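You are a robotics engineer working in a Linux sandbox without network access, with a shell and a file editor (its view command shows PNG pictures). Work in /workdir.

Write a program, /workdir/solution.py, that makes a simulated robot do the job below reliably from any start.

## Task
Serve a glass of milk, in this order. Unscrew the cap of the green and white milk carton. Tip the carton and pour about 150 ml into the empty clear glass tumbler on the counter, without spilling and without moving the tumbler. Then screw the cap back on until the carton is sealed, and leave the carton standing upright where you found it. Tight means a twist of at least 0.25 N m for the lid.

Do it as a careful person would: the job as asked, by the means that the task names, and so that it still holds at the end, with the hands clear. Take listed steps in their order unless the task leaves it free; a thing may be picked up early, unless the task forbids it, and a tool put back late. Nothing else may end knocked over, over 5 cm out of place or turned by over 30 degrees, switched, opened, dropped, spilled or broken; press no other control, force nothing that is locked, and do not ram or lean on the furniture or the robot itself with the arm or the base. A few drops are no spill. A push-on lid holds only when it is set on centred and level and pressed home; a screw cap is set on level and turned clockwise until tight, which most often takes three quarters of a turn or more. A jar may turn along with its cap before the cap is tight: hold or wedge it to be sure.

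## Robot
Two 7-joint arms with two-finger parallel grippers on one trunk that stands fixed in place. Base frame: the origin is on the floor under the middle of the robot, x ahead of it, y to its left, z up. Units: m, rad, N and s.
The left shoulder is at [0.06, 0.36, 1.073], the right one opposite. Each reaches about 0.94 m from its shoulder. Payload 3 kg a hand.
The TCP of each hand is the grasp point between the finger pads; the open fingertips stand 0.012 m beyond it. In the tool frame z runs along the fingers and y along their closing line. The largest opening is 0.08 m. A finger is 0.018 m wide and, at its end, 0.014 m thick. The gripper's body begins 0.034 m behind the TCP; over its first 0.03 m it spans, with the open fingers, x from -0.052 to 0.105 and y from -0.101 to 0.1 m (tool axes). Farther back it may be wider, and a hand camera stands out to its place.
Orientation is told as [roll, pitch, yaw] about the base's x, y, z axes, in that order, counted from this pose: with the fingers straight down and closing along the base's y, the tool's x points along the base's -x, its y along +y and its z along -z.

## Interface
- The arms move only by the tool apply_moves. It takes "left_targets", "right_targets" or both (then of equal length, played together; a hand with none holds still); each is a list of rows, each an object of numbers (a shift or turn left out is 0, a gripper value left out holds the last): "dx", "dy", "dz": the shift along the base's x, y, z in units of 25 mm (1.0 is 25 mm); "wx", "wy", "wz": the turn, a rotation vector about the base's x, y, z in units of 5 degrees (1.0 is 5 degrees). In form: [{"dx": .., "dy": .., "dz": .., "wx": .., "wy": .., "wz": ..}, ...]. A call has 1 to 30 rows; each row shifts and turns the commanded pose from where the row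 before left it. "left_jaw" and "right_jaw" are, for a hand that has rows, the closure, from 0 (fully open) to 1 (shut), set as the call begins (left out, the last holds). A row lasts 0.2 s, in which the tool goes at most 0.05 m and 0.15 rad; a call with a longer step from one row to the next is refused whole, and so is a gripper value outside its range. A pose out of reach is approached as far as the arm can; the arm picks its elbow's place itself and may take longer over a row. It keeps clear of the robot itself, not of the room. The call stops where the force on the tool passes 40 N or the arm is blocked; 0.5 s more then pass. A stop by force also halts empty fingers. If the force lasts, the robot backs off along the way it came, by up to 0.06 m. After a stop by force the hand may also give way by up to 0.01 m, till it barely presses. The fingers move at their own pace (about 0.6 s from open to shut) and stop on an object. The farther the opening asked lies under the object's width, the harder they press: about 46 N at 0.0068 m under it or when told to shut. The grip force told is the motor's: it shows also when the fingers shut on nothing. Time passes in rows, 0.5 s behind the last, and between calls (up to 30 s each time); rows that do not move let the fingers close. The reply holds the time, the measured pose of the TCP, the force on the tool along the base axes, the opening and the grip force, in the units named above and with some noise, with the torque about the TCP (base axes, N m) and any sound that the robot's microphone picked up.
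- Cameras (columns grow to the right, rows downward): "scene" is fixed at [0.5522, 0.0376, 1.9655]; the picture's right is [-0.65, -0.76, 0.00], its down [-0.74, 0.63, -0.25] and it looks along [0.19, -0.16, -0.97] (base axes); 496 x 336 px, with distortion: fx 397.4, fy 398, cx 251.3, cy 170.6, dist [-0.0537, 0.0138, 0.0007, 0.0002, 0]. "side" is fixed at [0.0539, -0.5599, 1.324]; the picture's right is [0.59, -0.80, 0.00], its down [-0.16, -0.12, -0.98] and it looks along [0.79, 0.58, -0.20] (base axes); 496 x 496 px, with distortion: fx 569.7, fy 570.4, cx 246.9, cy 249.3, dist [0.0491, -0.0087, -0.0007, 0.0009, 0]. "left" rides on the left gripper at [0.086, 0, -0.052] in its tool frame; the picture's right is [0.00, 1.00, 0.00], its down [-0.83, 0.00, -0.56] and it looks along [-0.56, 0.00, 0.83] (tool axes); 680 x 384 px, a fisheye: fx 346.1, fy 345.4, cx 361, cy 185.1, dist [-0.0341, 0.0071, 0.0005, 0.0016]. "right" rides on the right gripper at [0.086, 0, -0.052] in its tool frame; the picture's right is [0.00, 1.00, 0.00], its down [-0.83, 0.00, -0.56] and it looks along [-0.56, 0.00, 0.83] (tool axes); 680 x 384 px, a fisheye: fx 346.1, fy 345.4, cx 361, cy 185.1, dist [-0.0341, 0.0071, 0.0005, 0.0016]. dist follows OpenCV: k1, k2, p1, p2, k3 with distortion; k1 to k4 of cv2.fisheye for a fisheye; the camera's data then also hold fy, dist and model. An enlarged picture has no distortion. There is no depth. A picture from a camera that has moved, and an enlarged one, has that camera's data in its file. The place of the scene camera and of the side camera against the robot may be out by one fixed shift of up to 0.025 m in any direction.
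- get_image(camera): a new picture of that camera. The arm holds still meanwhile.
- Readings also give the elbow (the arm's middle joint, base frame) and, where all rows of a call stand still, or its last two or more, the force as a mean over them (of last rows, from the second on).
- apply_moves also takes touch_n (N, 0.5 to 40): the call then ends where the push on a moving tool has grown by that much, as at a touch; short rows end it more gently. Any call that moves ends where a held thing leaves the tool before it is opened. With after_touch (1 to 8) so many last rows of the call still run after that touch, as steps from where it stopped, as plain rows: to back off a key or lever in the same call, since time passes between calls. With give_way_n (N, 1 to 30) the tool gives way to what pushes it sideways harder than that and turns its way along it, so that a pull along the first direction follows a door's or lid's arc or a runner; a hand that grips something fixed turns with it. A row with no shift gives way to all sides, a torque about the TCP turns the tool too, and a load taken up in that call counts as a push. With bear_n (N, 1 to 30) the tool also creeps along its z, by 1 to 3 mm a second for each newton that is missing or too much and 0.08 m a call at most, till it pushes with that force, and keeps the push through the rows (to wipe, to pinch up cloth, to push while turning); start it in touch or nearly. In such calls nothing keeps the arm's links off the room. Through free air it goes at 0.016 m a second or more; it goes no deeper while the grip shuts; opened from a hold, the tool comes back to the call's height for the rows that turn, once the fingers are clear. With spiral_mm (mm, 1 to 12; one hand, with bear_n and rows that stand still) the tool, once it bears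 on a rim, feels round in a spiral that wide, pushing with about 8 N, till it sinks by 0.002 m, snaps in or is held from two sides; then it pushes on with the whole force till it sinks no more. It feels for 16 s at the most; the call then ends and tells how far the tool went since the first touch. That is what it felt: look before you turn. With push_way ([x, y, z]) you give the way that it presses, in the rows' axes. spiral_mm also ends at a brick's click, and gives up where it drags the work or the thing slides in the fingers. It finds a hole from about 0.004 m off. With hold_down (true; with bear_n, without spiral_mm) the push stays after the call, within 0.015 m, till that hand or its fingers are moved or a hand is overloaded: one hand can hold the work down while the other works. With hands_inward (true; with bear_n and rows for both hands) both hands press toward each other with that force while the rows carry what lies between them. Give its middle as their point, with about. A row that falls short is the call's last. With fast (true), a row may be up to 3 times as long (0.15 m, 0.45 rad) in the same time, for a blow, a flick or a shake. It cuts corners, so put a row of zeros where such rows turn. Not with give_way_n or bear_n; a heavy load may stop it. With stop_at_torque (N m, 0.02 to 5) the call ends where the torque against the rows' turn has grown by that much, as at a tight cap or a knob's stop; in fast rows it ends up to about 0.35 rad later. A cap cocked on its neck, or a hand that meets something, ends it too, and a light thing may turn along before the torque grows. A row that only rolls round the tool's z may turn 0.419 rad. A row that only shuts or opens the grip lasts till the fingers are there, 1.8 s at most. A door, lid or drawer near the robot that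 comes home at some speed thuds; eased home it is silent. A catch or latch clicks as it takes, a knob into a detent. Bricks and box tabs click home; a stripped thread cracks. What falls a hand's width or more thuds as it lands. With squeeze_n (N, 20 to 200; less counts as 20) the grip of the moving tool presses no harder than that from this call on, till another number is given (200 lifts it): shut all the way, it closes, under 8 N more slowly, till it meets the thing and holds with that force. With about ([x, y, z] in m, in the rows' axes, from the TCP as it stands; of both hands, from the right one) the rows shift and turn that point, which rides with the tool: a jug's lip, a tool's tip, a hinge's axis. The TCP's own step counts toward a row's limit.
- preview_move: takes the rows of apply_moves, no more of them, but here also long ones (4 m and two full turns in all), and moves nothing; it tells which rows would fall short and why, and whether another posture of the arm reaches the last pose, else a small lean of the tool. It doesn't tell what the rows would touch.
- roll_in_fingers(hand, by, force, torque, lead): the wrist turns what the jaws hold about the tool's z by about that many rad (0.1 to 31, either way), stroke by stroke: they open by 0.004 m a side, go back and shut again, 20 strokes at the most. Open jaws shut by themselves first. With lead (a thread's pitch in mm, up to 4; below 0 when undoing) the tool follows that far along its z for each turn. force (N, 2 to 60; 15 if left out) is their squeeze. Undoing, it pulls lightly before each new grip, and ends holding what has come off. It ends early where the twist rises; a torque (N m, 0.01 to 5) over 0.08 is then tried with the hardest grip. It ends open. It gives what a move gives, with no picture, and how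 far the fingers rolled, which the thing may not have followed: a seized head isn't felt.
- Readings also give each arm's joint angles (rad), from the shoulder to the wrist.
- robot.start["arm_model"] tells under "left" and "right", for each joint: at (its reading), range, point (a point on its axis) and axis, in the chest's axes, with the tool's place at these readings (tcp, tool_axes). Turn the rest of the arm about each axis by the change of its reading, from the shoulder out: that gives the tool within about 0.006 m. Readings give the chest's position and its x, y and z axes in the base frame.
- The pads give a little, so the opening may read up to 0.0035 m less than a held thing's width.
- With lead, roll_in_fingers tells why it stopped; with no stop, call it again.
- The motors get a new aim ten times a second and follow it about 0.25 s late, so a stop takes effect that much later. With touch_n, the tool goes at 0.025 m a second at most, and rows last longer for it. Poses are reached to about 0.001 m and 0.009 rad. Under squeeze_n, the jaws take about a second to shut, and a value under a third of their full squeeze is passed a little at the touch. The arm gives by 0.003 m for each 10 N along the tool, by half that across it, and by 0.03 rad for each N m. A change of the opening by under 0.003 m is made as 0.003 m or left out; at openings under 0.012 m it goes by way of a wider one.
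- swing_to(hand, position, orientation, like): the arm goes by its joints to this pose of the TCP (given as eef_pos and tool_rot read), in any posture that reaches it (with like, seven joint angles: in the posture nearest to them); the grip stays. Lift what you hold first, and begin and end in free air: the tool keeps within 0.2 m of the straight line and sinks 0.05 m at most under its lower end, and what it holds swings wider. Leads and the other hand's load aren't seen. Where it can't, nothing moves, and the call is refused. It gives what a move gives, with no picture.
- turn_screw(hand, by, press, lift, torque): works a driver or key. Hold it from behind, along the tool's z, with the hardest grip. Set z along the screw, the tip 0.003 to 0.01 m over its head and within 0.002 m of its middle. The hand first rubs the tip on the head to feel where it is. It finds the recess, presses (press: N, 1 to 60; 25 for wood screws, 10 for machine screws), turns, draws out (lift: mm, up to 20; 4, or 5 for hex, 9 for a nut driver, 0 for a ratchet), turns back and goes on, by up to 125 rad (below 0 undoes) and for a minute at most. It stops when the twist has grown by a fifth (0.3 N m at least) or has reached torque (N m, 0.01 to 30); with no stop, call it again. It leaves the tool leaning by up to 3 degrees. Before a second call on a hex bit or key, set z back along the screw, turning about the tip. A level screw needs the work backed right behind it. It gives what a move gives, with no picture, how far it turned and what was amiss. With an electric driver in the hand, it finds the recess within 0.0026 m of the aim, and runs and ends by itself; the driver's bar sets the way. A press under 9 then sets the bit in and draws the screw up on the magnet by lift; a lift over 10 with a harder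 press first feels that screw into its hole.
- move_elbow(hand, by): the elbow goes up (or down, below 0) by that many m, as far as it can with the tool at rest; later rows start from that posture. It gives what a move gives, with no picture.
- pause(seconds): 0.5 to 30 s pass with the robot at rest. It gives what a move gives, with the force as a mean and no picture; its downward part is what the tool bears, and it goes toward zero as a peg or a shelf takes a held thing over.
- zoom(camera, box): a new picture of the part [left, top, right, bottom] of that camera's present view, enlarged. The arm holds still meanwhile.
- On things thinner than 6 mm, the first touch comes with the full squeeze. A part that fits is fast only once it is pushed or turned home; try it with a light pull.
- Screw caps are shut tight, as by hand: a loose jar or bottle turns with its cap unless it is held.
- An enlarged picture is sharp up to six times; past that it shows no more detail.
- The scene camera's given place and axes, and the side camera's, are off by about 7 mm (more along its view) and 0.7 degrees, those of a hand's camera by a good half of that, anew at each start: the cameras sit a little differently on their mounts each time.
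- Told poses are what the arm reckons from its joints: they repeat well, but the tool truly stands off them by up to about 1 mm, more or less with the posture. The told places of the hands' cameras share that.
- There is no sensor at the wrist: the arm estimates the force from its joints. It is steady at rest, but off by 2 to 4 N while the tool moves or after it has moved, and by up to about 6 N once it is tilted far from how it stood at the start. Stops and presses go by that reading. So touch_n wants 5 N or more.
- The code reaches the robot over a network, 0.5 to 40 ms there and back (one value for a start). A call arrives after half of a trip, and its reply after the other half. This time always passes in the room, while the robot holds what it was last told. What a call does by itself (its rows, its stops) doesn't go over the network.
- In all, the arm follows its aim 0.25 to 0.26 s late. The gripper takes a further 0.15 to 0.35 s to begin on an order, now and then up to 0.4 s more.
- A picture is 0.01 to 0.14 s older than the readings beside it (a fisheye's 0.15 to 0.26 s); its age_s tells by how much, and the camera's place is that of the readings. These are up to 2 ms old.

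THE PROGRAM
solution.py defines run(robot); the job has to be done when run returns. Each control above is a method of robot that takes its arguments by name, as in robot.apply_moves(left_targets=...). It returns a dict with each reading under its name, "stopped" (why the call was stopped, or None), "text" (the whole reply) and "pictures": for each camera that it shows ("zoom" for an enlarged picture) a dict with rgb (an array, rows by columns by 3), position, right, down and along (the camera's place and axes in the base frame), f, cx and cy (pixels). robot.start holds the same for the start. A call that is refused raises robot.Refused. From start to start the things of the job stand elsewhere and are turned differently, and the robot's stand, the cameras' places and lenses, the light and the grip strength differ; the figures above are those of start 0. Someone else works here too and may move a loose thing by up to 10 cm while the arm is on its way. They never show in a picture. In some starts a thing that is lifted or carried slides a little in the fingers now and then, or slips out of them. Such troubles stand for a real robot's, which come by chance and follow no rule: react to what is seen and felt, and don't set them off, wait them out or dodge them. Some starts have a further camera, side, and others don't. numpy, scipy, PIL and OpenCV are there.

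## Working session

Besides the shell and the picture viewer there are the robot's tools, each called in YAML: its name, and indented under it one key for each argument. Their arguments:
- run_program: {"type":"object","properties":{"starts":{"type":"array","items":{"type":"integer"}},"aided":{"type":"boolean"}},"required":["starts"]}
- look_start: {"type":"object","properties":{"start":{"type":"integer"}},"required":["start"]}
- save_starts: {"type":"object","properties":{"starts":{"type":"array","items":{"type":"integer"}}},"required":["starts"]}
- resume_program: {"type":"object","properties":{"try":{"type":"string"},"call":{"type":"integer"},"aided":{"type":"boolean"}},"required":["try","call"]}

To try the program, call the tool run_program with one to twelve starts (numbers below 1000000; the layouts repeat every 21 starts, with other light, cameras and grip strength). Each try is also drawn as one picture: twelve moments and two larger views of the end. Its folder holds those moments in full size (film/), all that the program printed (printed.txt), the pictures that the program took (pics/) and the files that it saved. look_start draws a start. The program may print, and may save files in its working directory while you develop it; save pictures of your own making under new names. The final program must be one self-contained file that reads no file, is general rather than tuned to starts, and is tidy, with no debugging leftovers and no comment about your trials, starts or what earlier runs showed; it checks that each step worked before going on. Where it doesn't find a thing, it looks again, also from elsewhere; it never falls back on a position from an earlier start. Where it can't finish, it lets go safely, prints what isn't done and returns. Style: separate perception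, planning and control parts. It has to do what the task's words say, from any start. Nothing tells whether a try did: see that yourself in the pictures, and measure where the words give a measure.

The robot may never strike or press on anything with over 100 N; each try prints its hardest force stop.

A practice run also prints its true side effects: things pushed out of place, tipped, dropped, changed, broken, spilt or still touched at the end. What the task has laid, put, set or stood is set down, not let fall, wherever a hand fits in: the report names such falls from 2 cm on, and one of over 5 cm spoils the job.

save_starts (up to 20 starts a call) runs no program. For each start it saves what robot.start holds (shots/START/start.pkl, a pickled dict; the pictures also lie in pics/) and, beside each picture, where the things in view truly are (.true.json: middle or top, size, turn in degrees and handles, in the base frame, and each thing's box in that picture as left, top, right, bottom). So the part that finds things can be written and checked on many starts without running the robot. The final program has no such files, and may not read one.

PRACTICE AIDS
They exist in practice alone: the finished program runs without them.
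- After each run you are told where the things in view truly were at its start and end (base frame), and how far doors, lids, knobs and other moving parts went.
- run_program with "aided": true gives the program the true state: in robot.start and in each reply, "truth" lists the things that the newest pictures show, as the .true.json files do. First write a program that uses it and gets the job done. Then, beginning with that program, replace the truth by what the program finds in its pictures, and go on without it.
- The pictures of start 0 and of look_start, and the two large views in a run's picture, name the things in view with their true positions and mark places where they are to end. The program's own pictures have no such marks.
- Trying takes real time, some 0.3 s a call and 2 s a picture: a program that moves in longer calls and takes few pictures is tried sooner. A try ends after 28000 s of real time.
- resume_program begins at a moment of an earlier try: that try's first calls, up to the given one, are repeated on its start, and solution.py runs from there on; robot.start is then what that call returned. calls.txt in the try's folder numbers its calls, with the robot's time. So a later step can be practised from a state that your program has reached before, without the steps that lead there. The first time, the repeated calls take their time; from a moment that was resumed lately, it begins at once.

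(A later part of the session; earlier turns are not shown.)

View /workdir/start0/pics/000_scene.png

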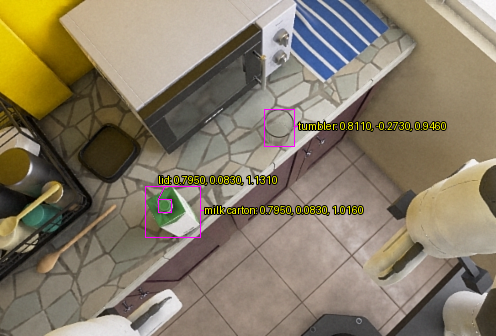

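```bash
cd /workdir && for r in 008 009 010; do echo == $r; cut -c1-230 runs/${r}_start14/log.txt | head -75; done
```

```text
== 008
start t=165.0 B [0.5839 0.0628 1.1698] -130.2 [-0.4  0.2 -1.8] [-0.05  0.04  0.  ] 0.026 | A [0.5792 0.0599 1.0601] [-0.3  2.4 -5. ] [-0.09  0.13 -0.19] ([0.584, 0.063, 1.163], -51.0, 1, [0.584, 0.062, 1.035])
down 0 t=165.8 B [0.584  0.0626 1.1688] -130.2 [-0.6 -0.1 -1.8] [-0.03  0.02  0.04] 0.026 | A [0.5792 0.0599 1.0601] [-0.4  2.6 -5.1] [-0.09  0.12 -0.2 ] 
down 1 t=166.5 B [0.5839 0.0626 1.1689] -130.2 [-0.5 -0.1 -1.9] [-0.03  0.02  0.04] 0.026 | A [0.5792 0.0599 1.0601] [-0.5  2.6 -4.8] [-0.1   0.14 -0.2 ] 
down 2 t=167.2 B [0.5843 0.0629 1.1676] -130.2 [-1.1  0.3 -2.3] [-0.12 -0.07  0.04] 0.026 | A [0.5792 0.0599 1.0601] [-0.5  2.5 -4.9] [-0.09  0.13 -0.2 ] 
down 3 t=167.9 B [0.5842 0.0629 1.1677] -130.2 [-1.2  0.3 -2.2] [-0.11 -0.08  0.04] 0.026 | A [0.5792 0.0599 1.0601] [-0.3  2.6 -4.9] [-0.09  0.14 -0.2 ] ([0.584, 0.063, 1.161], -51.0, 0, [0.584, 0.062, 1.035])
down 4 t=168.7 B [0.5844 0.0628 1.1667] -130.2 [-0.9 -0.3 -2.2] [-0.03 -0.06  0.04] 0.026 | A [0.5792 0.0599 1.0601] [-0.4  2.5 -5. ] [-0.1   0.12 -0.19] 
down 5 t=169.4 B [0.5844 0.0628 1.1667] -130.2 [-0.9 -0.4 -2.1] [-0.03 -0.05  0.03] 0.026 | A [0.5792 0.0599 1.0601] [-0.3  2.6 -4.9] [-0.1   0.13 -0.2 ] 
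down 6 t=170.1 B [0.5834 0.0627 1.1657] -130.2 [-0.5  0.2 -1.6] [-0.1  -0.04  0.06] 0.026 | A [0.5792 0.0599 1.0601] [-0.4  2.6 -5. ] [-0.09  0.12 -0.2 ] 
down 7 t=170.8 B [0.5836 0.0628 1.1657] -130.2 [-0.6  0.1 -1.8] [-0.1  -0.03  0.06] 0.026 | A [0.5792 0.0599 1.0601] [-0.4  2.5 -5. ] [-0.08  0.12 -0.19] ([0.584, 0.063, 1.159], -51.0, 0, [0.584, 0.062, 1.035])
down 8 t=171.6 B [0.5842 0.0625 1.1649] -130.2 [-1.5  0.1 -1.5] [-0.13 -0.14  0.03] 0.026 | A [0.5792 0.0599 1.0601] [-0.3  2.5 -5. ] [-0.1   0.13 -0.19] 
down 9 t=172.3 B [0.5841 0.0626 1.1649] -130.2 [-1.4  0.1 -1.8] [-0.13 -0.13  0.02] 0.026 | A [0.5792 0.0599 1.0601] [-0.3  2.5 -5. ] [-0.09  0.13 -0.18] 
down 10 t=173.0 B [0.5841 0.063  1.1637] -130.2 [-0.7  0.1 -2. ] [-0.15 -0.06  0.  ] 0.026 | A [0.5792 0.0599 1.0601] [-0.4  2.8 -5.1] [-0.08  0.11 -0.21] 
down 11 t=173.7 B [0.584  0.063  1.1638] -130.2 [-0.8  0.2 -1.9] [-0.15 -0.06 -0.01] 0.026 | A [0.5792 0.0599 1.0601] [-0.5  2.5 -5. ] [-0.09  0.12 -0.2 ] ([0.584, 0.063, 1.157], -51.0, 0, [0.584, 0.062, 1.035])
down 12 t=174.4 B [0.5841 0.0627 1.1625] -130.2 [-0.9 -0.2 -1.9] [-0.13 -0.07 -0.02] 0.026 | A [0.5792 0.0599 1.0601] [-0.3  2.5 -5.2] [-0.08  0.12 -0.18] 
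down 13 t=175.2 B [0.5842 0.0627 1.1626] -130.2 [-0.9 -0.2 -1.9] [-0.11 -0.08 -0.02] 0.026 | A [0.5792 0.0599 1.0601] [-0.4  2.6 -4.9] [-0.09  0.13 -0.2 ] 
down 14 t=175.9 B [0.5843 0.0628 1.1615] -130.2 [-1.3 -0.1 -1.5] [-0.15 -0.11 -0.01] 0.026 | A [0.5792 0.0599 1.0601] [-0.2  2.3 -5.1] [-0.09  0.12 -0.17] 
down 15 t=176.6 B [0.5843 0.0628 1.1615] -130.2 [-1.3  0.  -1.4] [-0.17 -0.1   0.  ] 0.026 | A [0.5792 0.0599 1.0601] [-0.2  2.5 -4.9] [-0.1   0.14 -0.19] ([0.584, 0.063, 1.155], -51.0, 0, [0.584, 0.062, 1.035])
down 16 t=177.3 B [0.5841 0.062  1.1597] -130.3 [ 0.1  1.2 -3. ] [-0.37 -0.17  0.01] 0.026 | A [0.579  0.0599 1.0604] [-1.8  2.5 -3.9] [-0.01  0.04 -0.44] 
down 17 t=178.0 B [0.5838 0.0621 1.1598] -130.2 [ 1.3  0.5 -3.5] [-0.39 -0.14  0.  ] 0.026 | A [0.5788 0.06   1.0604] [-2.7  3.6 -3.2] [-0.08 -0.04 -0.45] 
down 18 t=178.8 B [0.5841 0.0621 1.1596] -130.2 [ 0.9  1.  -2.8] [-0.39 -0.13  0.  ] 0.026 | A [0.5789 0.0599 1.0602] [-2.2  3.2 -4.1] [-0.06 -0.02 -0.45] 
down 19 t=179.5 B [0.5841 0.062  1.1596] -130.2 [ 0.5  1.1 -2.1] [-0.38 -0.15 -0.01] 0.026 | A [0.5789 0.0599 1.0602] [-2.   3.2 -4.7] [-0.06  0.   -0.45] ([0.584, 0.062, 1.153], -51.0, 0, [0.583, 0.062, 1.035])
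down 20 t=180.2 B [0.5841 0.0625 1.1592] -130.2 [ 0.6 -0.7 -0.5] [-0.35 -0.13 -0.01] 0.026 | A [0.5789 0.0602 1.0597] [-1.8  4.3 -6.2] [-0.09  0.09 -0.47] 
down 21 t=180.9 B [0.5841 0.0625 1.1592] -130.2 [ 0.7 -1.1 -0.3] [-0.35 -0.16 -0.02] 0.026 | A [0.5789 0.0602 1.0598] [-2.   4.5 -6.6] [-0.1   0.08 -0.46] 
down 22 t=181.6 B [0.5843 0.0622 1.1591] -130.2 [ 0.5 -0.9  0.6] [-0.39 -0.19  0.  ] 0.026 | A [0.5789 0.0601 1.0596] [-1.9  4.3 -7.2] [-0.05  0.16 -0.49] 
down 23 t=182.3 B [0.5839 0.0622 1.1588] -130.2 [ 2.  -1.2  1.7] [-0.4  -0.14  0.  ] 0.026 | A [0.5786 0.0601 1.0593] [-2.6  4.5 -8.5] [ 0.01  0.11 -0.31] ([0.584, 0.062, 1.152], -51.0, 1, [0.583, 0.062, 1.034])
down 24 t=183.1 B [0.5839 0.0623 1.1588] -130.2 [ 1.9 -1.8  2. ] [-0.34 -0.14 -0.01] 0.026 | A [0.5785 0.0601 1.0593] [-2.5  4.7 -8.6] [-0.03  0.1  -0.27] 
down 25 t=183.8 B [0.5842 0.0621 1.1588] -130.2 [ 1.3 -1.   2.2] [-0.36 -0.14 -0.02] 0.026 | A [0.5787 0.06   1.0593] [-1.8  3.9 -8.9] [ 0.04  0.15 -0.28] 
pressed t=183.8 B [0.5842 0.0621 1.1588] -130.2 [ 1.3 -1.   2.2] [-0.36 -0.14 -0.02] 0.026 | A [0.5787 0.06   1.0593] [-1.8  3.9 -8.9] [ 0.04  0.15 -0.28] ([0.584, 0.062, 1.152], -51.0, 1, [0.583, 0.062, 1.034])
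[ 0.354  0.41   0.429  1.321 -0.18   1.452 -3.236]
turn 0 0 t=184.7 B [0.5843 0.0623 1.1587] -140.1 [ 2.  -0.9  3.4] [-0.45 -0.11  0.04] 0.026 | A [0.5789 0.0604 1.0594] [-2.2  4.2 -9.7] [ 0.08  0.01 -0.3 ] ([0.584, 0.062, 1.152], -61.0, 1, [0.583, 0.062, 1.034])
turn 0 1 t=185.4 B [0.5837 0.0621 1.1587] -150.0 [ 2.2 -1.3  2.2] [-0.37 -0.08 -0.01] 0.026 | A [0.5787 0.0601 1.0595] [-2.6  4.5 -9.4] [ 0.01 -0.14 -0.29] 
turn 0 2 t=186.1 B [0.5842 0.0622 1.1585] -160.3 [-0.1 -1.3  1.6] [-0.48 -0.16  0.03] 0.026 | A [0.5789 0.0601 1.0594] [-1.2  5.1 -9.4] [ 0.11 -0.04 -0.33] 
turn 0 3 t=186.8 B [0.5843 0.0627 1.1583] -170.2 [ 0.7 -1.8  2.1] [-0.45  0.03  0.03] 0.026 | A [0.579  0.0604 1.0593] [-1.3  5.7 -9.6] [ 0.06 -0.06 -0.32] 
turn 0 4 t=187.6 B [0.584  0.0617 1.1585] -180.0 [ 1.4 -0.9  3.4] [-0.42  0.13 -0.05] 0.026 | A [0.5789 0.0596 1.0597] [ -2.2   4.3 -10. ] [ 0.02  0.03 -0.4 ] ([0.584, 0.062, 1.152], -101.0, 0, [0.584, 0.062, 1.035])
turn 0 5 t=188.3 B [0.5841 0.0625 1.1587] 169.9 [ 0.7 -0.8  2.6] [-0.5  -0.07  0.05] 0.026 | A [0.5793 0.0603 1.0599] [-2.6  4.7 -9.5] [-0.15  0.08 -0.34] 
turn 0 6 t=189.0 B [0.5841 0.0624 1.1584] 160.0 [ 1.8 -0.8  5.1] [-0.42  0.22  0.  ] 0.026 | A [0.5795 0.0602 1.0597] [ -2.1   5.3 -10.3] [-0.09  0.04 -0.35] 
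turn 0 7 t=189.7 B [0.5836 0.0623 1.1584] 149.7 [-2.1 -1.5  3.5] [-0.28  0.02  0.02] 0.026 | A [0.5791 0.0599 1.0598] [-1.6  5.3 -9.8] [-0.09 -0.06 -0.31] 
turn 0 8 t=190.4 B [0.5838 0.0624 1.1583] 140.0 [ 1.  -1.1  3.4] [-0.28  0.31 -0.02] 0.026 | A [0.5793 0.06   1.0598] [ -1.3   4.7 -10.1] [-0.14 -0.06 -0.2 ] ([0.584, 0.062, 1.151], -141.0, 1, [0.584, 0.062, 1.035])
turn 0 9 t=191.2 B [0.5842 0.0626 1.158 ] 130.0 [ 0.7 -0.3  4.4] [-0.32  0.3  -0.01] 0.026 | A [0.5795 0.0601 1.0597] [-1.4  5.  -9.6] [-0.11  0.08 -0.29] 
turn 0 10 t=191.9 B [0.5838 0.0626 1.1579] 120.0 [ 0.2 -0.8  3.9] [-0.19  0.16 -0.02] 0.026 | A [0.5793 0.06   1.0597] [-1.6  4.9 -9.7] [-0.14  0.05 -0.4 ] 
turn 0 11 t=192.6 B [0.5844 0.0626 1.1579] 109.6 [-1.   0.   3.9] [-0.25 -0.04  0.02] 0.026 | A [0.5794 0.0599 1.0598] [-1.   4.1 -9.8] [-0.11  0.14 -0.39] 
turn 0 12 t=193.3 B [0.5841 0.0625 1.1578] 99.9 [ 0.5 -1.9  5.4] [-0.06  0.09 -0.03] 0.026 | A [0.5792 0.0598 1.0598] [-1.   4.3 -9.6] [-0.25  0.17 -0.33] ([0.584, 0.063, 1.151], 178.0, 0, [0.584, 0.062, 1.035])
regrip t=197.5 B [0.5841 0.0624 1.1557] -130.2 [ 0.4 -0.5 -1.5] [-0.01 -0.08  0.01] 0.0261 | A [0.5793 0.0599 1.0606] [-0.6  3.7 -5.4] [-0.26  0.26 -0.18] ([0.584, 0.063, 1.152], 179.0, 1, [0.584, 0.062, 1.036])
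turn 1 0 t=198.2 B [0.5838 0.0623 1.1557] -140.2 [ 1.8 -0.3 -2.3] [-0.12 -0.12 -0.07] 0.0261 | A [0.5789 0.0599 1.0607] [-1.9  3.7 -5.7] [-0.31  0.18 -0.09] ([0.583, 0.063, 1.151], 168.0, 1, [0.583, 0.062, 1.036])
turn 1 1 t=199.0 B [0.5843 0.0624 1.1556] -150.2 [ 1.1 -0.7 -0.2] [ 0.03  0.05 -0.07] 0.0261 | A [0.5793 0.0598 1.0607] [-0.9  3.4 -5.8] [-0.28  0.22 -0.15] 
turn 1 2 t=199.7 B [0.5838 0.0619 1.1556] -160.2 [ 0.4 -0.2 -1.3] [ 0.02 -0.21 -0.06] 0.0261 | A [0.5789 0.0595 1.0608] [-1.3  2.7 -5.1] [-0.18  0.17 -0.1 ] 
turn 1 3 t=200.4 B [0.5842 0.0626 1.1553] -170.2 [ 1.6  0.  -2.1] [-0.03 -0.14 -0.08] 0.0261 | A [0.5791 0.0599 1.0606] [-1.3  3.5 -6.1] [-0.12  0.05 -0.14] 
turn 1 4 t=201.1 B [0.5844 0.0625 1.1548] 179.8 [ 0.5  0.3 -1.3] [-0.14 -0.09 -0.14] 0.0261 | A [0.5794 0.0598 1.0604] [ 0.   3.5 -7.5] [ 0.05  0.   -0.16] ([0.584, 0.062, 1.151], 128.0, 0, [0.584, 0.062, 1.035])
turn 1 5 t=201.9 B [0.584 0.063 1.155] 169.8 [ 2.2 -1.3 -1.7] [-0.1  -0.01 -0.14] 0.0261 | A [0.5791 0.0602 1.0607] [ 0.   3.9 -6.7] [-0.08 -0.01 -0.21] 
turn 1 6 t=202.6 B [0.5846 0.0627 1.1548] 159.6 [ 0.6  1.4 -3.1] [-0.34 -0.26 -0.14] 0.0261 | A [0.5794 0.0599 1.0607] [-0.8  3.7 -6.4] [-0.1   0.16 -0.29] 
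turn 1 7 t=203.3 B [0.5839 0.0623 1.1548] 149.8 [ 0.  -1.  -1.3] [-0.14 -0.25 -0.06] 0.026 | A [0.5789 0.0598 1.0608] [-1.1  3.4 -5.7] [-0.02  0.01 -0.21] 
turn 1 8 t=204.0 B [0.5843 0.0624 1.1546] 140.0 [ 0.8 -1.3 -2.1] [-0.11 -0.02 -0.02] 0.026 | A [0.5792 0.0599 1.0606] [-0.8  4.  -6.2] [-0.04 -0.03 -0.27] ([0.584, 0.062, 1.151], 89.0, 0, [0.584, 0.062, 1.035])
turn 1 9 t=205.0 B [0.5841 0.0622 1.1545] 129.7 [ 1.8  0.8 -0.9] [-0.19 -0.16 -0.02] 0.0261 | A [0.5791 0.0599 1.0607] [-0.9  4.3 -6. ] [-0.02  0.   -0.17] 
turn 1 10 t=205.7 B [0.5841 0.0627 1.1545] 119.7 [ 1.9 -2.4 -1.2] [ 0.04 -0.04 -0.02] 0.0261 | A [0.5791 0.0601 1.0608] [-0.3  4.3 -5.5] [-0.13  0.02 -0.16] 
turn 1 11 t=206.4 B [0.5844 0.0623 1.1544] 110.1 [ 1.6 -2.4 -1.3] [-0.21 -0.06  0.18] 0.026 | A [0.5793 0.0599 1.0608] [-0.5  4.9 -5.3] [-0.26 -0.01 -0.3 ] 
turn 1 12 t=207.1 B [0.584  0.0619 1.1543] 100.5 [ 1.4 -1.2 -1.3] [-0.26  0.06  0.23] 0.026 | A [0.5791 0.0597 1.0607] [-0.5  4.4 -5.1] [-0.06  0.09 -0.5 ] ([0.584, 0.062, 1.15], 49.0, 0, [0.584, 0.062, 1.036])
regrip t=211.5 B [0.5843 0.0626 1.1541] -130.1 [ 0.6 -0.5 -2.3] [-0.06 -0.09  0.03] 0.0261 | A [0.5793 0.0599 1.0605] [-1.1  3.9 -4.8] [-0.21  0.09 -0.48] ([0.584, 0.062, 1.15], 50.0, 0, [0.584, 0.062, 1.036])
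turn 2 0 t=212.2 B [0.5842 0.0627 1.1539] -139.5 [ 0.1 -1.6 -2.4] [ 0.04 -0.17  0.35] 0.0261 | A [0.5792 0.06   1.0604] [-1.5  3.8 -5.4] [-0.19  0.1  -0.75] ([0.584, 0.063, 1.15], 40.0, 1, [0.584, 0.061, 1.036])
turn 2 1 t=213.0 B [0.5836 0.0618 1.1538] -149.2 [ 1.4 -1.6 -1.3] [ 0.01 -0.03  0.61] 0.0262 | A [0.5791 0.0596 1.0607] [-2.2  3.7 -5. ] [-0.3  -0.01 -0.91] 
tight t=213.0 B [0.5836 0.0618 1.1538] -149.2 [ 1.4 -1.6 -1.3] [ 0.01 -0.03  0.61] 0.0262 | A [0.5791 0.0596 1.0607] [-2.2  3.7 -5. ] [-0.3  -0.01 -0.91] ([0.584, 0.062, 1.15], 36.0, 0, [0.583, 0.061, 1.036])
== 009
start t=165.0 B [0.5839 0.0626 1.1697] -130.2 [-0.4  0.2 -1.8] [-0.05  0.04  0.  ] 0.026 | A [0.5792 0.0597 1.0599] [-0.3  2.4 -5. ] [-0.09  0.13 -0.19] ([0.584, 0.063, 1.163], -51.0, 1, [0.584, 0.062, 1.035], 1)
[[-2.86234, 2.86234], [-1.72788, 1.72788], [-2.86234, 2.86234], [0.10472, 3.03687], [-2.86234, 2.86234], [-0.57596, 3.12414], [-3.64774, 2.07694]]
=== offset (0.0, 0.0)
above t=166.0 B [0.5839 0.0626 1.1697] -130.2 [-0.3  0.3 -1.9] [-0.06  0.05  0.  ] 0.026 | A [0.5792 0.0597 1.0599] [-0.5  2.7 -4.8] [-0.1   0.14 -0.2 ] ([0.584, 0.063, 1.163], -51.0, 0, [0.584, 0.062, 1.035], 1)
touch t=169.1 B [0.5843 0.0621 1.1589] -130.2 [0.5 1.1 1.9] [-0.47  0.04 -0.05] 0.026 | A [0.5791 0.0601 1.0595] [-0.6  3.5 -9.4] [ 0.01  0.15 -0.15] ([0.584, 0.062, 1.152], -51.0, 0, [0.584, 0.062, 1.034], 0)
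#7 apply_moves text: the right tool went since the first touch: [0.002, -0.0022, -0.0006]
spiral t=185.9 B [0.5866 0.0599 1.1584] -130.3 [0.2 6.3 5.2] [-0.08 -0.24  0.  ] 0.026 | A [0.5781 0.0571 1.0593] [ -2.3  -3.3 -11.2] [ 0.41  0.07 -0.32] ([0.586, 0.06, 1.152], -52.0, 2, [0.582, 0.059, 1.034], 2)
turned t=187.7 B [0.5866 0.0595 1.158 ] -175.0 [1.6 4.8 3.6] [-0.43 -0.15 -0.06] 0.026 | A [0.5785 0.058  1.0594] [ -2.7  -2.9 -11.3] [ 0.71  0.2  -0.23] ([0.586, 0.06, 1.151], -97.0, 2, [0.582, 0.06, 1.034], 2)
pulled t=189.3 B [0.5867 0.0589 1.1599] -175.0 [ 0.7  5.8 -1.7] [-0.28 -0.19 -0.06] 0.026 | A [0.5787 0.0573 1.0611] [-2.  -3.1 -6. ] [ 0.61  0.36 -0.32] ([0.586, 0.059, 1.153], -97.0, 2, [0.583, 0.06, 1.036], 2)
undone t=191.5 B [0.5865 0.0596 1.1595] -130.1 [-0.6  4.7  1. ] [-0.03 -0.07 -0.11] 0.026 | A [0.5788 0.0577 1.0605] [-1.8 -2.6 -8.3] [ 0.36  0.32 -0.35] ([0.586, 0.06, 1.153], -52.0, 2, [0.583, 0.059, 1.035], 2)
undone more t=192.9 B [0.586  0.0596 1.1602] -100.3 [-0.5  7.2  0.2] [-0.13 -0.06 -0.02] 0.026 | A [0.5787 0.0576 1.0611] [-0.8 -2.  -6.5] [ 0.11  0.09 -0.31] ([0.586, 0.06, 1.153], -22.0, 2, [0.583, 0.059, 1.036], 1)
lift t=194.3 B [0.5864 0.0599 1.1622] -100.4 [-1.1  5.9 -2.7] [-0.02 -0.04  0.03] 0.026 | A [0.5791 0.0576 1.0615] [-0.6 -1.7 -4. ] [ 0.2   0.11 -0.3 ] ([0.586, 0.06, 1.156], -22.0, 2, [0.583, 0.06, 1.036], 1)
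lift t=195.7 B [0.5868 0.0574 1.17  ] -100.5 [-1.4 -0.2 -0.4] [ 0.01 -0.14  0.05] 0.026 | A [0.5795 0.06   1.0606] [-1.   2.8 -4.6] [-0.1   0.15 -0.33] ([0.586, 0.058, 1.163], -22.0, 2, [0.584, 0.062, 1.035], 2)
=== offset (0.002, 0.0)
above t=197.6 B [0.5853 0.0628 1.1703] -130.1 [-0.5 -0.5 -1.5] [ 0.03 -0.09 -0.06] 0.026 | A [0.5794 0.0599 1.0605] [-0.8  2.9 -4.2] [-0.22  0.05 -0.35] ([0.585, 0.063, 1.164], -52.0, 2, [0.583, 0.061, 1.035], 2)
#25 t=200.6 apply_moves STOP: stopped in row 12 (right hand): the force on the tool changed by as much as was asked; the commanded pose now lies on the row's line, as far along as the tool got
touch t=200.6 B [0.5858 0.063  1.1625] -130.1 [ 0.1  0.8 -2.3] [-0.05 -0.03 -0.04] 0.026 | A [0.5795 0.0598 1.0589] [-1.   2.9 -5.3] [-0.1   0.07 -0.26] ([0.586, 0.063, 1.156], -52.0, 2, [0.583, 0.061, 1.034], 2)
#27 t=207.6 apply_moves STOP: stopped in row 3 (left hand): the force on the tool passed its limit at 40 N (the readings are from after the stop); the commanded pose is now the measured one
#27 apply_moves text: the right tool went since the first touch: [0.0035, 0.0005, -0.0023]
#27 apply_moves text: stops so far: 1, the hardest at 40 N
spiral t=207.6 B [0.5884 0.0632 1.1591] -130.7 [-1.  -0.2 -4.5] [-0.12 -0.03 -0.05] 0.026 | A [0.5804 0.0591 1.0601] [ 0.   3.7 -3.1] [-0.2   0.21 -0.35] ([0.588, 0.063, 1.152], -52.0, 2, [0.584, 0.061, 1.035], 2)
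#29 apply_moves text: stops so far: 1, the hardest at 40 N
turned t=209.4 B [0.5883 0.0626 1.1583] -175.8 [ 0.1 -2.2 -4.3] [-0.34 -0.11 -0.01] 0.026 | A [0.5802 0.0596 1.0599] [-1.4  4.9 -2.1] [ 0.14  0.21 -0.33] ([0.588, 0.063, 1.151], -97.0, 2, [0.584, 0.062, 1.035], 2)
#31 apply_moves text: stops so far: 1, the hardest at 40 N
pulled t=210.9 B [0.5884 0.0631 1.1604] -175.6 [ -1.5  -2.2 -13.7] [-0.36 -0.04  0.02] 0.026 | A [0.5809 0.0598 1.0619] [-0.2  5.7  5.5] [ 0.19 -0.16 -0.41] ([0.588, 0.063, 1.154], -97.0, 2, [0.585, 0.062, 1.037], 2)
#33 apply_moves text: stops so far: 1, the hardest at 40 N
#34 apply_moves text: stops so far: 1, the hardest at 40 N
undone t=213.2 B [0.5885 0.0631 1.1599] -130.8 [ -1.   -2.4 -10.1] [-0.07 -0.04 -0.04] 0.026 | A [0.5805 0.0591 1.0611] [-0.2  3.5  4. ] [-0.12 -0.06 -0.19] ([0.588, 0.063, 1.153], -53.0, 2, [0.585, 0.061, 1.036], 2)
#36 apply_moves text: stops so far: 1, the hardest at 40 N
undone more t=214.6 B [0.5885 0.0634 1.1632] -100.9 [ 0.   0.5 -2.5] [-0.04  0.02  0.06] 0.026 | A [0.5803 0.0595 1.059 ] [ 0.3  1.8 -4.8] [-0.11 -0.03 -0.27] ([0.588, 0.064, 1.157], -23.0, 2, [0.584, 0.061, 1.034], 2)
#38 apply_moves text: stops so far: 1, the hardest at 40 N
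lift t=216.0 B [0.5885 0.0633 1.1678] -100.9 [-0.5 -0.5 -2.4] [ 0.06 -0.06  0.  ] 0.026 | A [0.5804 0.0595 1.059 ] [ 0.2  1.7 -4.8] [-0.12 -0.04 -0.27] ([0.588, 0.064, 1.161], -23.0, 2, [0.584, 0.061, 1.034], 2)
#40 apply_moves text: stops so far: 1, the hardest at 40 N
lift t=217.3 B [0.5889 0.0634 1.1697] -100.9 [-0.8 -0.4 -2.8] [ 0.06 -0.12  0.  ] 0.026 | A [0.5804 0.0595 1.059 ] [ 0.2  1.7 -4.9] [-0.11 -0.05 -0.28] ([0.588, 0.064, 1.163], -23.0, 2, [0.584, 0.061, 1.034], 2)
#42 apply_moves text: stops so far: 1, the hardest at 40 N
=== offset (-0.002, 0.003)
#43 apply_moves text: stops so far: 1, the hardest at 40 N
above t=219.2 B [0.5817 0.0659 1.1698] -130.3 [-0.9 -1.3 -3.1] [ 0.08 -0.11  0.  ] 0.026 | A [0.5804 0.0595 1.059 ] [ 0.5  1.9 -4.8] [-0.06 -0.05 -0.3 ] ([0.581, 0.066, 1.163], -52.0, 2, [0.584, 0.061, 1.034], 2)
#45 t=222.0 apply_moves STOP: stopped in row 11 (right hand): the force on the tool changed by as much as was asked; the commanded pose now lies on the row's line, as far along as the tool got
#45 apply_moves text: stops so far: 1, the hardest at 40 N
touch t=222.0 B [0.5819 0.0665 1.1618] -130.3 [-0.7  1.5 -1.3] [-0.25 -0.1   0.09] 0.026 | A [0.5805 0.0597 1.0582] [ 0.1  2.1 -5.2] [-0.21  0.2  -0.15] ([0.582, 0.067, 1.155], -52.0, 2, [0.584, 0.061, 1.033], 2)
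#47 apply_moves text: the right tool went since the first touch: [-0.0014, 0.0057, 0.0004]
#47 apply_moves text: stops so far: 1, the hardest at 40 N
spiral t=239.1 B [0.58   0.0721 1.161 ] -130.9 [-4.6 -1.7  4.3] [-0.07 -0.17 -0.14] 0.026 | A [0.5816 0.0601 1.0575] [  2.5   3.5 -11.7] [-0.23  0.55 -0.31] ([0.58, 0.072, 1.154], -53.0, 2, [0.585, 0.062, 1.032], 4)
#49 apply_moves text: stops so far: 1, the hardest at 40 N
turned t=241.3 B [0.5816 0.0718 1.1608] -175.6 [2.5 0.2 5.7] [-0.31 -0.13  0.02] 0.026 | A [0.5795 0.0591 1.0573] [ -3.4   3.  -12. ] [-0.23 -0.14 -0.15] ([0.581, 0.072, 1.154], -97.0, 2, [0.584, 0.061, 1.032], 3)
#51 apply_moves text: stops so far: 1, the hardest at 40 N
pulled t=242.8 B [0.5811 0.0724 1.1623] -175.6 [ 0.7  0.8 -1.6] [-0.18 -0.01 -0.04] 0.026 | A [0.5805 0.0595 1.0584] [-0.8  2.1 -5.5] [-0.23  0.23 -0.27] ([0.581, 0.073, 1.156], -98.0, 2, [0.584, 0.061, 1.033], 3)
#53 apply_moves text: stops so far: 1, the hardest at 40 N
#54 apply_moves text: stops so far: 1, the hardest at 40 N
undone t=245.1 B [0.5813 0.072  1.162 ] -130.8 [-0.1  0.9 -1.6] [-0.2  -0.03 -0.02] 0.026 | A [0.5804 0.0592 1.0583] [-0.1  2.3 -5.8] [-0.27  0.27 -0.27] ([0.581, 0.072, 1.155], -53.0, 2, [0.584, 0.061, 1.033], 3)
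#56 apply_moves text: stops so far: 1, the hardest at 40 N
undone more t=246.4 B [0.5811 0.0716 1.1616] -100.8 [-0.4  0.4 -1.8] [-0.17 -0.05 -0.12] 0.026 | A [0.5803 0.0593 1.0583] [-0.7  2.4 -5.3] [-0.26  0.19 -0.26] ([0.581, 0.072, 1.155], -23.0, 2, [0.584, 0.061, 1.033], 3)
#58 apply_moves text: stops so far: 1, the hardest at 40 N
lift t=247.8 B [0.581  0.072  1.1661] -100.9 [-0.4  1.4 -3.4] [-0.25 -0.11 -0.07] 0.026 | A [0.5804 0.0593 1.0583] [-0.5  2.3 -4.7] [-0.26  0.19 -0.25] ([0.581, 0.072, 1.159], -23.0, 2, [0.584, 0.061, 1.033], 3)
#60 apply_moves text: stops so far: 1, the hardest at 40 N
lift t=249.1 B [0.5812 0.0724 1.1695] -100.9 [ 0.2  0.6 -2.4] [-0.18 -0.01 -0.09] 0.026 | A [0.5803 0.0593 1.0583] [-0.5  2.3 -4.6] [-0.26  0.2  -0.25] ([0.581, 0.073, 1.163], -23.0, 2, [0.584, 0.061, 1.033], 3)
#62 apply_moves text: stops so far: 1, the hardest at 40 N
=== offset (0.0, -0.005)
#63 apply_moves text: stops so far: 1, the hardest at 40 N
above t=251.0 B [0.5843 0.0574 1.1705] -130.8 [-1.4  1.2 -2.1] [-0.2  -0.14 -0.05] 0.026 | A [0.5804 0.0594 1.0583] [-0.5  2.1 -4.9] [-0.27  0.26 -0.22] ([0.584, 0.057, 1.163], -53.0, 2, [0.584, 0.061, 1.033], 3)
#65 t=254.1 apply_moves STOP: stopped in row 13 (right hand): the force on the tool changed by as much as was asked; the commanded pose now lies on the row's line, as far along as the tool got
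#65 apply_moves text: stops so far: 1, the hardest at 40 N
touch t=254.1 B [0.5846 0.0573 1.1608] -130.8 [-1.   0.  -1.4] [ 0.03 -0.04 -0.05] 0.026 | A [0.5805 0.0595 1.0574] [-0.7  2.5 -6.2] [-0.15  0.13 -0.19] ([0.584, 0.057, 1.154], -53.0, 2, [0.584, 0.061, 1.032], 3)
#67 apply_moves text: the right tool went since the first touch: [-0.0045, 0.0021, 0.0001]
#67 apply_moves text: stops so far: 1, the hardest at 40 N
spiral t=271.2 B [0.5796 0.059  1.1596] -129.8 [-0.2 -2.4  4.2] [-0.01 -0.07 -0.03] 0.026 | A [0.5807 0.0601 1.0561] [ -1.2   4.1 -11.6] [-0.4   0.26 -0.17] ([0.579, 0.059, 1.153], -52.0, 2, [0.584, 0.061, 1.031], 4)
#69 apply_moves text: stops so far: 1, the hardest at 40 N
turned t=273.0 B [0.5789 0.0607 1.1595] -174.8 [2.4 1.  5. ] [ 0.   -0.01  0.08] 0.026 | A [0.5796 0.0584 1.056 ] [ -2.3   0.8 -11.9] [ 0.04  0.13 -0.16] ([0.579, 0.061, 1.153], -97.0, 1, [0.583, 0.06, 1.031], 3)
#71 apply_moves text: stops so far: 1, the hardest at 40 N
pulled t=274.5 B [0.5789 0.0603 1.161 ] -174.8 [ 0.3  1.3 -1.8] [-0.09  0.06  0.05] 0.026 | A [0.5804 0.0592 1.0572] [-0.9  1.1 -6.7] [-0.12  0.08 -0.19] ([0.579, 0.06, 1.154], -97.0, 2, [0.584, 0.061, 1.032], 3)
#73 apply_moves text: stops so far: 1, the hardest at 40 N
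#74 apply_moves text: stops so far: 1, the hardest at 40 N
undone t=276.8 B [0.579  0.059  1.1606] -130.1 [-1.4 -1.3  0.8] [ 0.04 -0.07 -0.01] 0.026 | A [0.5806 0.0596 1.057 ] [ 0.1  3.1 -8. ] [-0.15  0.27 -0.26] ([0.579, 0.059, 1.154], -52.0, 2, [0.584, 0.061, 1.032], 3)
#76 apply_moves text: stops so far: 1, the hardest at 40 N
== 010
#1 pause text: stops so far: 1, the hardest at 40 N
start t=166.4 B [0.5837 0.0623 1.1617] -130.2 [-0.4  0.2 -2.4] [-0.1  -0.01  0.02] 0.026 | A [-0.9  2.7 -5.2] [-0.16  0.13 -0.22] ([0.584, 0.062, 1.155], -51.0, 0, [0.584, 0.062, 1.035])
#3 apply_moves text: stops so far: 1, the hardest at 40 N
turn 0 0 t=167.1 B [0.584  0.0627 1.1612] -140.3 [-0.6  1.4 -2.8] [-0.28 -0.16 -0.04] 0.026 | A [-0.8  2.7 -5.2] [-0.15  0.12 -0.22] ([0.584, 0.063, 1.154], -61.0, 0, [0.584, 0.062, 1.035])
#5 apply_moves text: stops so far: 1, the hardest at 40 N
turn 0 1 t=167.9 B [0.5835 0.0622 1.1608] -149.9 [ 0.4  0.3 -3.2] [-0.11 -0.07 -0.08] 0.026 | A [-2.   2.7 -5.6] [-0.02  0.07 -0.09] 
#6 apply_moves text: stops so far: 1, the hardest at 40 N
turn 0 2 t=168.7 B [0.5839 0.0623 1.1607] -160.0 [ 0.4  0.7 -2.6] [-0.11  0.09 -0.05] 0.026 | A [-0.8  2.8 -5.5] [-0.02  0.14 -0.09] 
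#7 apply_moves text: stops so far: 1, the hardest at 40 N
turn 0 3 t=169.4 B [0.5842 0.0622 1.1614] -170.2 [-0.6  0.1 -1.3] [-0.03 -0.12 -0.04] 0.026 | A [-0.9  2.6 -5.4] [-0.02  0.15 -0.08] 
#8 apply_moves text: stops so far: 1, the hardest at 40 N
turn 0 4 t=170.2 B [0.5839 0.0623 1.1609] 179.9 [ 1.4  0.9 -2. ] [-0.14  0.05  0.  ] 0.026 | A [-1.6  2.4 -6. ] [-0.06  0.05 -0.2 ] ([0.584, 0.063, 1.154], -100.0, 0, [0.584, 0.062, 1.035])
#10 apply_moves text: stops so far: 1, the hardest at 40 N
turn 0 5 t=171.0 B [0.5837 0.0627 1.1608] 169.8 [ 0.6  0.3 -2.8] [-0.04  0.03 -0.05] 0.026 | A [-0.7  2.8 -5.8] [-0.03  0.13 -0.23] 
#11 apply_moves text: stops so far: 1, the hardest at 40 N
turn 0 6 t=171.9 B [0.5834 0.0627 1.1605] 160.0 [-0.6  0.6 -2.5] [-0.18 -0.13 -0.05] 0.026 | A [-1.3  3.  -5.9] [-0.06  0.03 -0.17] 
#12 apply_moves text: stops so far: 1, the hardest at 40 N
turn 0 7 t=172.7 B [0.5837 0.0627 1.1604] 149.8 [-0.7  0.8 -0.7] [-0.15 -0.03  0.03] 0.026 | A [-0.6  2.7 -6.1] [-0.04  0.07 -0.17] 
#13 apply_moves text: stops so far: 1, the hardest at 40 N
turn 0 8 t=173.4 B [0.5839 0.0628 1.161 ] 139.8 [ 0.1  0.4 -1.2] [-0.05  0.06  0.1 ] 0.026 | A [-0.6  3.  -6. ] [-0.04  0.08 -0.2 ] ([0.584, 0.063, 1.154], -141.0, 0, [0.584, 0.062, 1.035])
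#15 apply_moves text: stops so far: 1, the hardest at 40 N
turn 0 9 t=174.1 B [0.5837 0.0627 1.1604] 129.9 [-0.5 -1.2 -1.3] [ 0.04 -0.06 -0.07] 0.026 | A [-0.7  2.5 -6. ] [ 0.06  0.08 -0.12] 
#16 apply_moves text: stops so far: 1, the hardest at 40 N
turn 0 10 t=174.8 B [0.5839 0.0629 1.1603] 119.8 [-1.4 -0.6 -1.3] [-0.04 -0.05 -0.04] 0.026 | A [-0.9  2.5 -5.8] [ 0.05  0.1  -0.12] 
#17 apply_moves text: stops so far: 1, the hardest at 40 N
turn 0 11 t=175.5 B [0.5841 0.0622 1.1597] 109.8 [ 1.4  0.2 -4.3] [ 0.06  0.   -0.08] 0.026 | A [-1.3  2.1 -3.6] [-0.04  0.06 -0.22] 
#18 apply_moves text: stops so far: 1, the hardest at 40 N
turn 0 12 t=176.2 B [0.5842 0.0625 1.1596] 99.7 [-0.7  1.5 -5.1] [-0.25 -0.1  -0.01] 0.026 | A [-1.   2.6 -3.3] [-0.11  0.08 -0.22] ([0.584, 0.062, 1.153], 179.0, 0, [0.584, 0.062, 1.035])
#20 apply_moves text: stops so far: 1, the hardest at 40 N
#21 apply_moves text: stops so far: 1, the hardest at 40 N
#22 apply_moves text: stops so far: 1, the hardest at 40 N
regrip t=180.4 B [0.5842 0.0624 1.1605] -130.3 [-1.3  0.6 -2.7] [-0.11 -0.18 -0.08] 0.026 | A [-0.4  2.2 -5.3] [-0.16  0.03 -0.11] ([0.584, 0.062, 1.152], 179.0, 0, [0.584, 0.062, 1.035])
#24 apply_moves text: stops so far: 1, the hardest at 40 N
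turn 1 0 t=181.2 B [0.5841 0.0622 1.1604] -140.4 [ 0.4  0.5 -0.9] [-0.15 -0.33 -0.03] 0.026 | A [-1.5  2.3 -5.2] [-0.12  0.09 -0.16] ([0.584, 0.062, 1.152], 169.0, 1, [0.583, 0.062, 1.035])
#26 apply_moves text: stops so far: 1, the hardest at 40 N
turn 1 1 t=181.9 B [0.5841 0.0624 1.1603] -150.2 [-0.6  0.8 -0.7] [-0.22 -0.23 -0.1 ] 0.026 | A [-0.9  2.8 -5.6] [-0.04  0.16 -0.2 ] 
#27 apply_moves text: stops so far: 1, the hardest at 40 N
turn 1 2 t=182.6 B [0.5843 0.0625 1.1599] -160.2 [-0.1  1.7 -1.8] [-0.25 -0.12 -0.09] 0.026 | A [-0.8  1.8 -5.5] [ 0.02  0.22 -0.27] 
#28 apply_moves text: stops so far: 1, the hardest at 40 N
turn 1 3 t=183.4 B [0.5839 0.0629 1.1597] -170.3 [ 1.1  0.3 -2.5] [-0.36  0.   -0.07] 0.026 | A [-1.8  1.7 -5.9] [ 0.28  0.12 -0.41] 
#29 apply_moves text: stops so far: 1, the hardest at 40 N
turn 1 4 t=184.1 B [0.584  0.0625 1.1596] 179.7 [ 0.6  1.9 -3.3] [-0.56 -0.13  0.02] 0.026 | A [-1.9  1.9 -4.8] [ 0.31  0.13 -0.42] ([0.584, 0.063, 1.151], 129.0, 0, [0.583, 0.062, 1.034])
#31 apply_moves text: stops so far: 1, the hardest at 40 N
turn 1 5 t=184.9 B [0.5841 0.0625 1.1594] 169.8 [-0.2  1.   0.2] [-0.46 -0.07 -0.03] 0.026 | A [-1.2  1.6 -5.8] [ 0.31  0.12 -0.38] 
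#32 apply_moves text: stops so far: 1, the hardest at 40 N
turn 1 6 t=185.6 B [0.5841 0.0626 1.1594] 159.7 [-0.6  1.8 -1.7] [-0.49 -0.13  0.07] 0.026 | A [-1.3  1.8 -5.7] [ 0.3   0.08 -0.4 ] 
#33 apply_moves text: stops so far: 1, the hardest at 40 N
turn 1 7 t=186.3 B [0.5839 0.0626 1.1593] 149.9 [-1.   0.6 -1. ] [-0.25 -0.05  0.  ] 0.026 | A [-1.6  1.8 -5.6] [ 0.42  0.06 -0.35] 
#34 apply_moves text: stops so far: 1, the hardest at 40 N
turn 1 8 t=187.1 B [0.5837 0.0624 1.1593] 139.9 [ 0.1  1.1 -2.1] [-0.39  0.08  0.06] 0.026 | A [-1.2  1.4 -5.6] [ 0.51  0.11 -0.44] ([0.584, 0.062, 1.151], 90.0, 0, [0.584, 0.062, 1.034])
#36 apply_moves text: stops so far: 1, the hardest at 40 N
turn 1 9 t=187.9 B [0.5833 0.0629 1.1591] 129.7 [ 1.8  2.6 -1.1] [-0.32  0.12 -0.09] 0.026 | A [-1.7  1.2 -5.6] [ 0.21  0.13 -0.33] 
#37 apply_moves text: stops so far: 1, the hardest at 40 N
turn 1 10 t=188.7 B [0.5835 0.0627 1.1591] 119.7 [ 0.4  2.1 -1.4] [-0.29  0.04 -0.05] 0.026 | A [-1.5  1.3 -5.6] [ 0.2   0.23 -0.45] 
#38 apply_moves text: stops so far: 1, the hardest at 40 N
turn 1 11 t=189.4 B [0.5838 0.0629 1.1589] 110.0 [-0.2  2.6 -1. ] [-0.25 -0.2  -0.07] 0.026 | A [-1.6  1.6 -5.5] [ 0.14  0.36 -0.43] 
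#39 apply_moves text: stops so far: 1, the hardest at 40 N
turn 1 12 t=190.1 B [0.5839 0.0632 1.1589] 99.8 [-1.6  1.8 -2.1] [-0.1  -0.2  -0.08] 0.026 | A [-1.2  1.2 -4.9] [ 0.03  0.46 -0.43] ([0.584, 0.063, 1.15], 50.0, 1, [0.584, 0.062, 1.034])
#41 apply_moves text: stops so far: 1, the hardest at 40 N
#42 apply_moves text: stops so far: 1, the hardest at 40 N
#43 apply_moves text: stops so far: 1, the hardest at 40 N
regrip t=194.7 B [0.5838 0.0626 1.1586] -130.1 [-0.5  1.4 -2.5] [-0.16  0.06 -0.12] 0.026 | A [-0.6  3.2 -5.4] [-0.12  0.2  -0.24] ([0.584, 0.063, 1.151], 50.0, 1, [0.584, 0.062, 1.035])
#45 apply_moves text: stops so far: 1, the hardest at 40 N
turn 2 0 t=195.4 B [0.584  0.0625 1.1586] -135.2 [-1.3  0.3 -1.9] [-0.05 -0.04 -0.09] 0.026 | A [-0.3  2.7 -5.5] [-0.09  0.22 -0.22] ([0.584, 0.063, 1.151], 44.0, 1, [0.584, 0.062, 1.035])
#47 apply_moves text: stops so far: 1, the hardest at 40 N
turn 2 1 t=196.2 B [0.5841 0.0626 1.1585] -140.1 [-2.1  1.  -3. ] [-0.05 -0.18 -0.06] 0.026 | A [ 0.1  2.5 -5.4] [-0.08  0.26 -0.22] 
#48 apply_moves text: stops so far: 1, the hardest at 40 N
turn 2 2 t=196.9 B [0.584  0.0628 1.1586] -145.1 [-2.1  0.8 -3.1] [-0.16 -0.17 -0.02] 0.026 | A [-0.1  3.  -4.7] [-0.12  0.25 -0.25] 
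#49 apply_moves text: stops so far: 1, the hardest at 40 N
turn 2 3 t=197.6 B [0.5838 0.0627 1.1587] -150.1 [-1.5  0.  -1.8] [-0.13 -0.07 -0.06] 0.026 | A [ 1.2  3.5 -3.7] [-0.07  0.41 -0.26] 
#50 apply_moves text: stops so far: 1, the hardest at 40 N
turn 2 4 t=199.1 B [0.5838 0.0627 1.1586] -155.1 [-1.1  0.4 -3.2] [-0.12 -0.18 -0.08] 0.026 | A [ 0.3  3.3 -2.5] [-0.03  0.37 -0.23] ([0.584, 0.063, 1.151], 25.0, 1, [0.584, 0.062, 1.036])
#52 apply_moves text: stops so far: 1, the hardest at 40 N
turn 2 5 t=199.8 B [0.5838 0.0628 1.1586] -160.1 [-1.7 -0.5 -1.2] [ 0.   -0.25 -0.07] 0.026 | A [ 0.3  3.4 -2. ] [-0.02  0.36 -0.24] 
#53 apply_moves text: stops so far: 1, the hardest at 40 N
```

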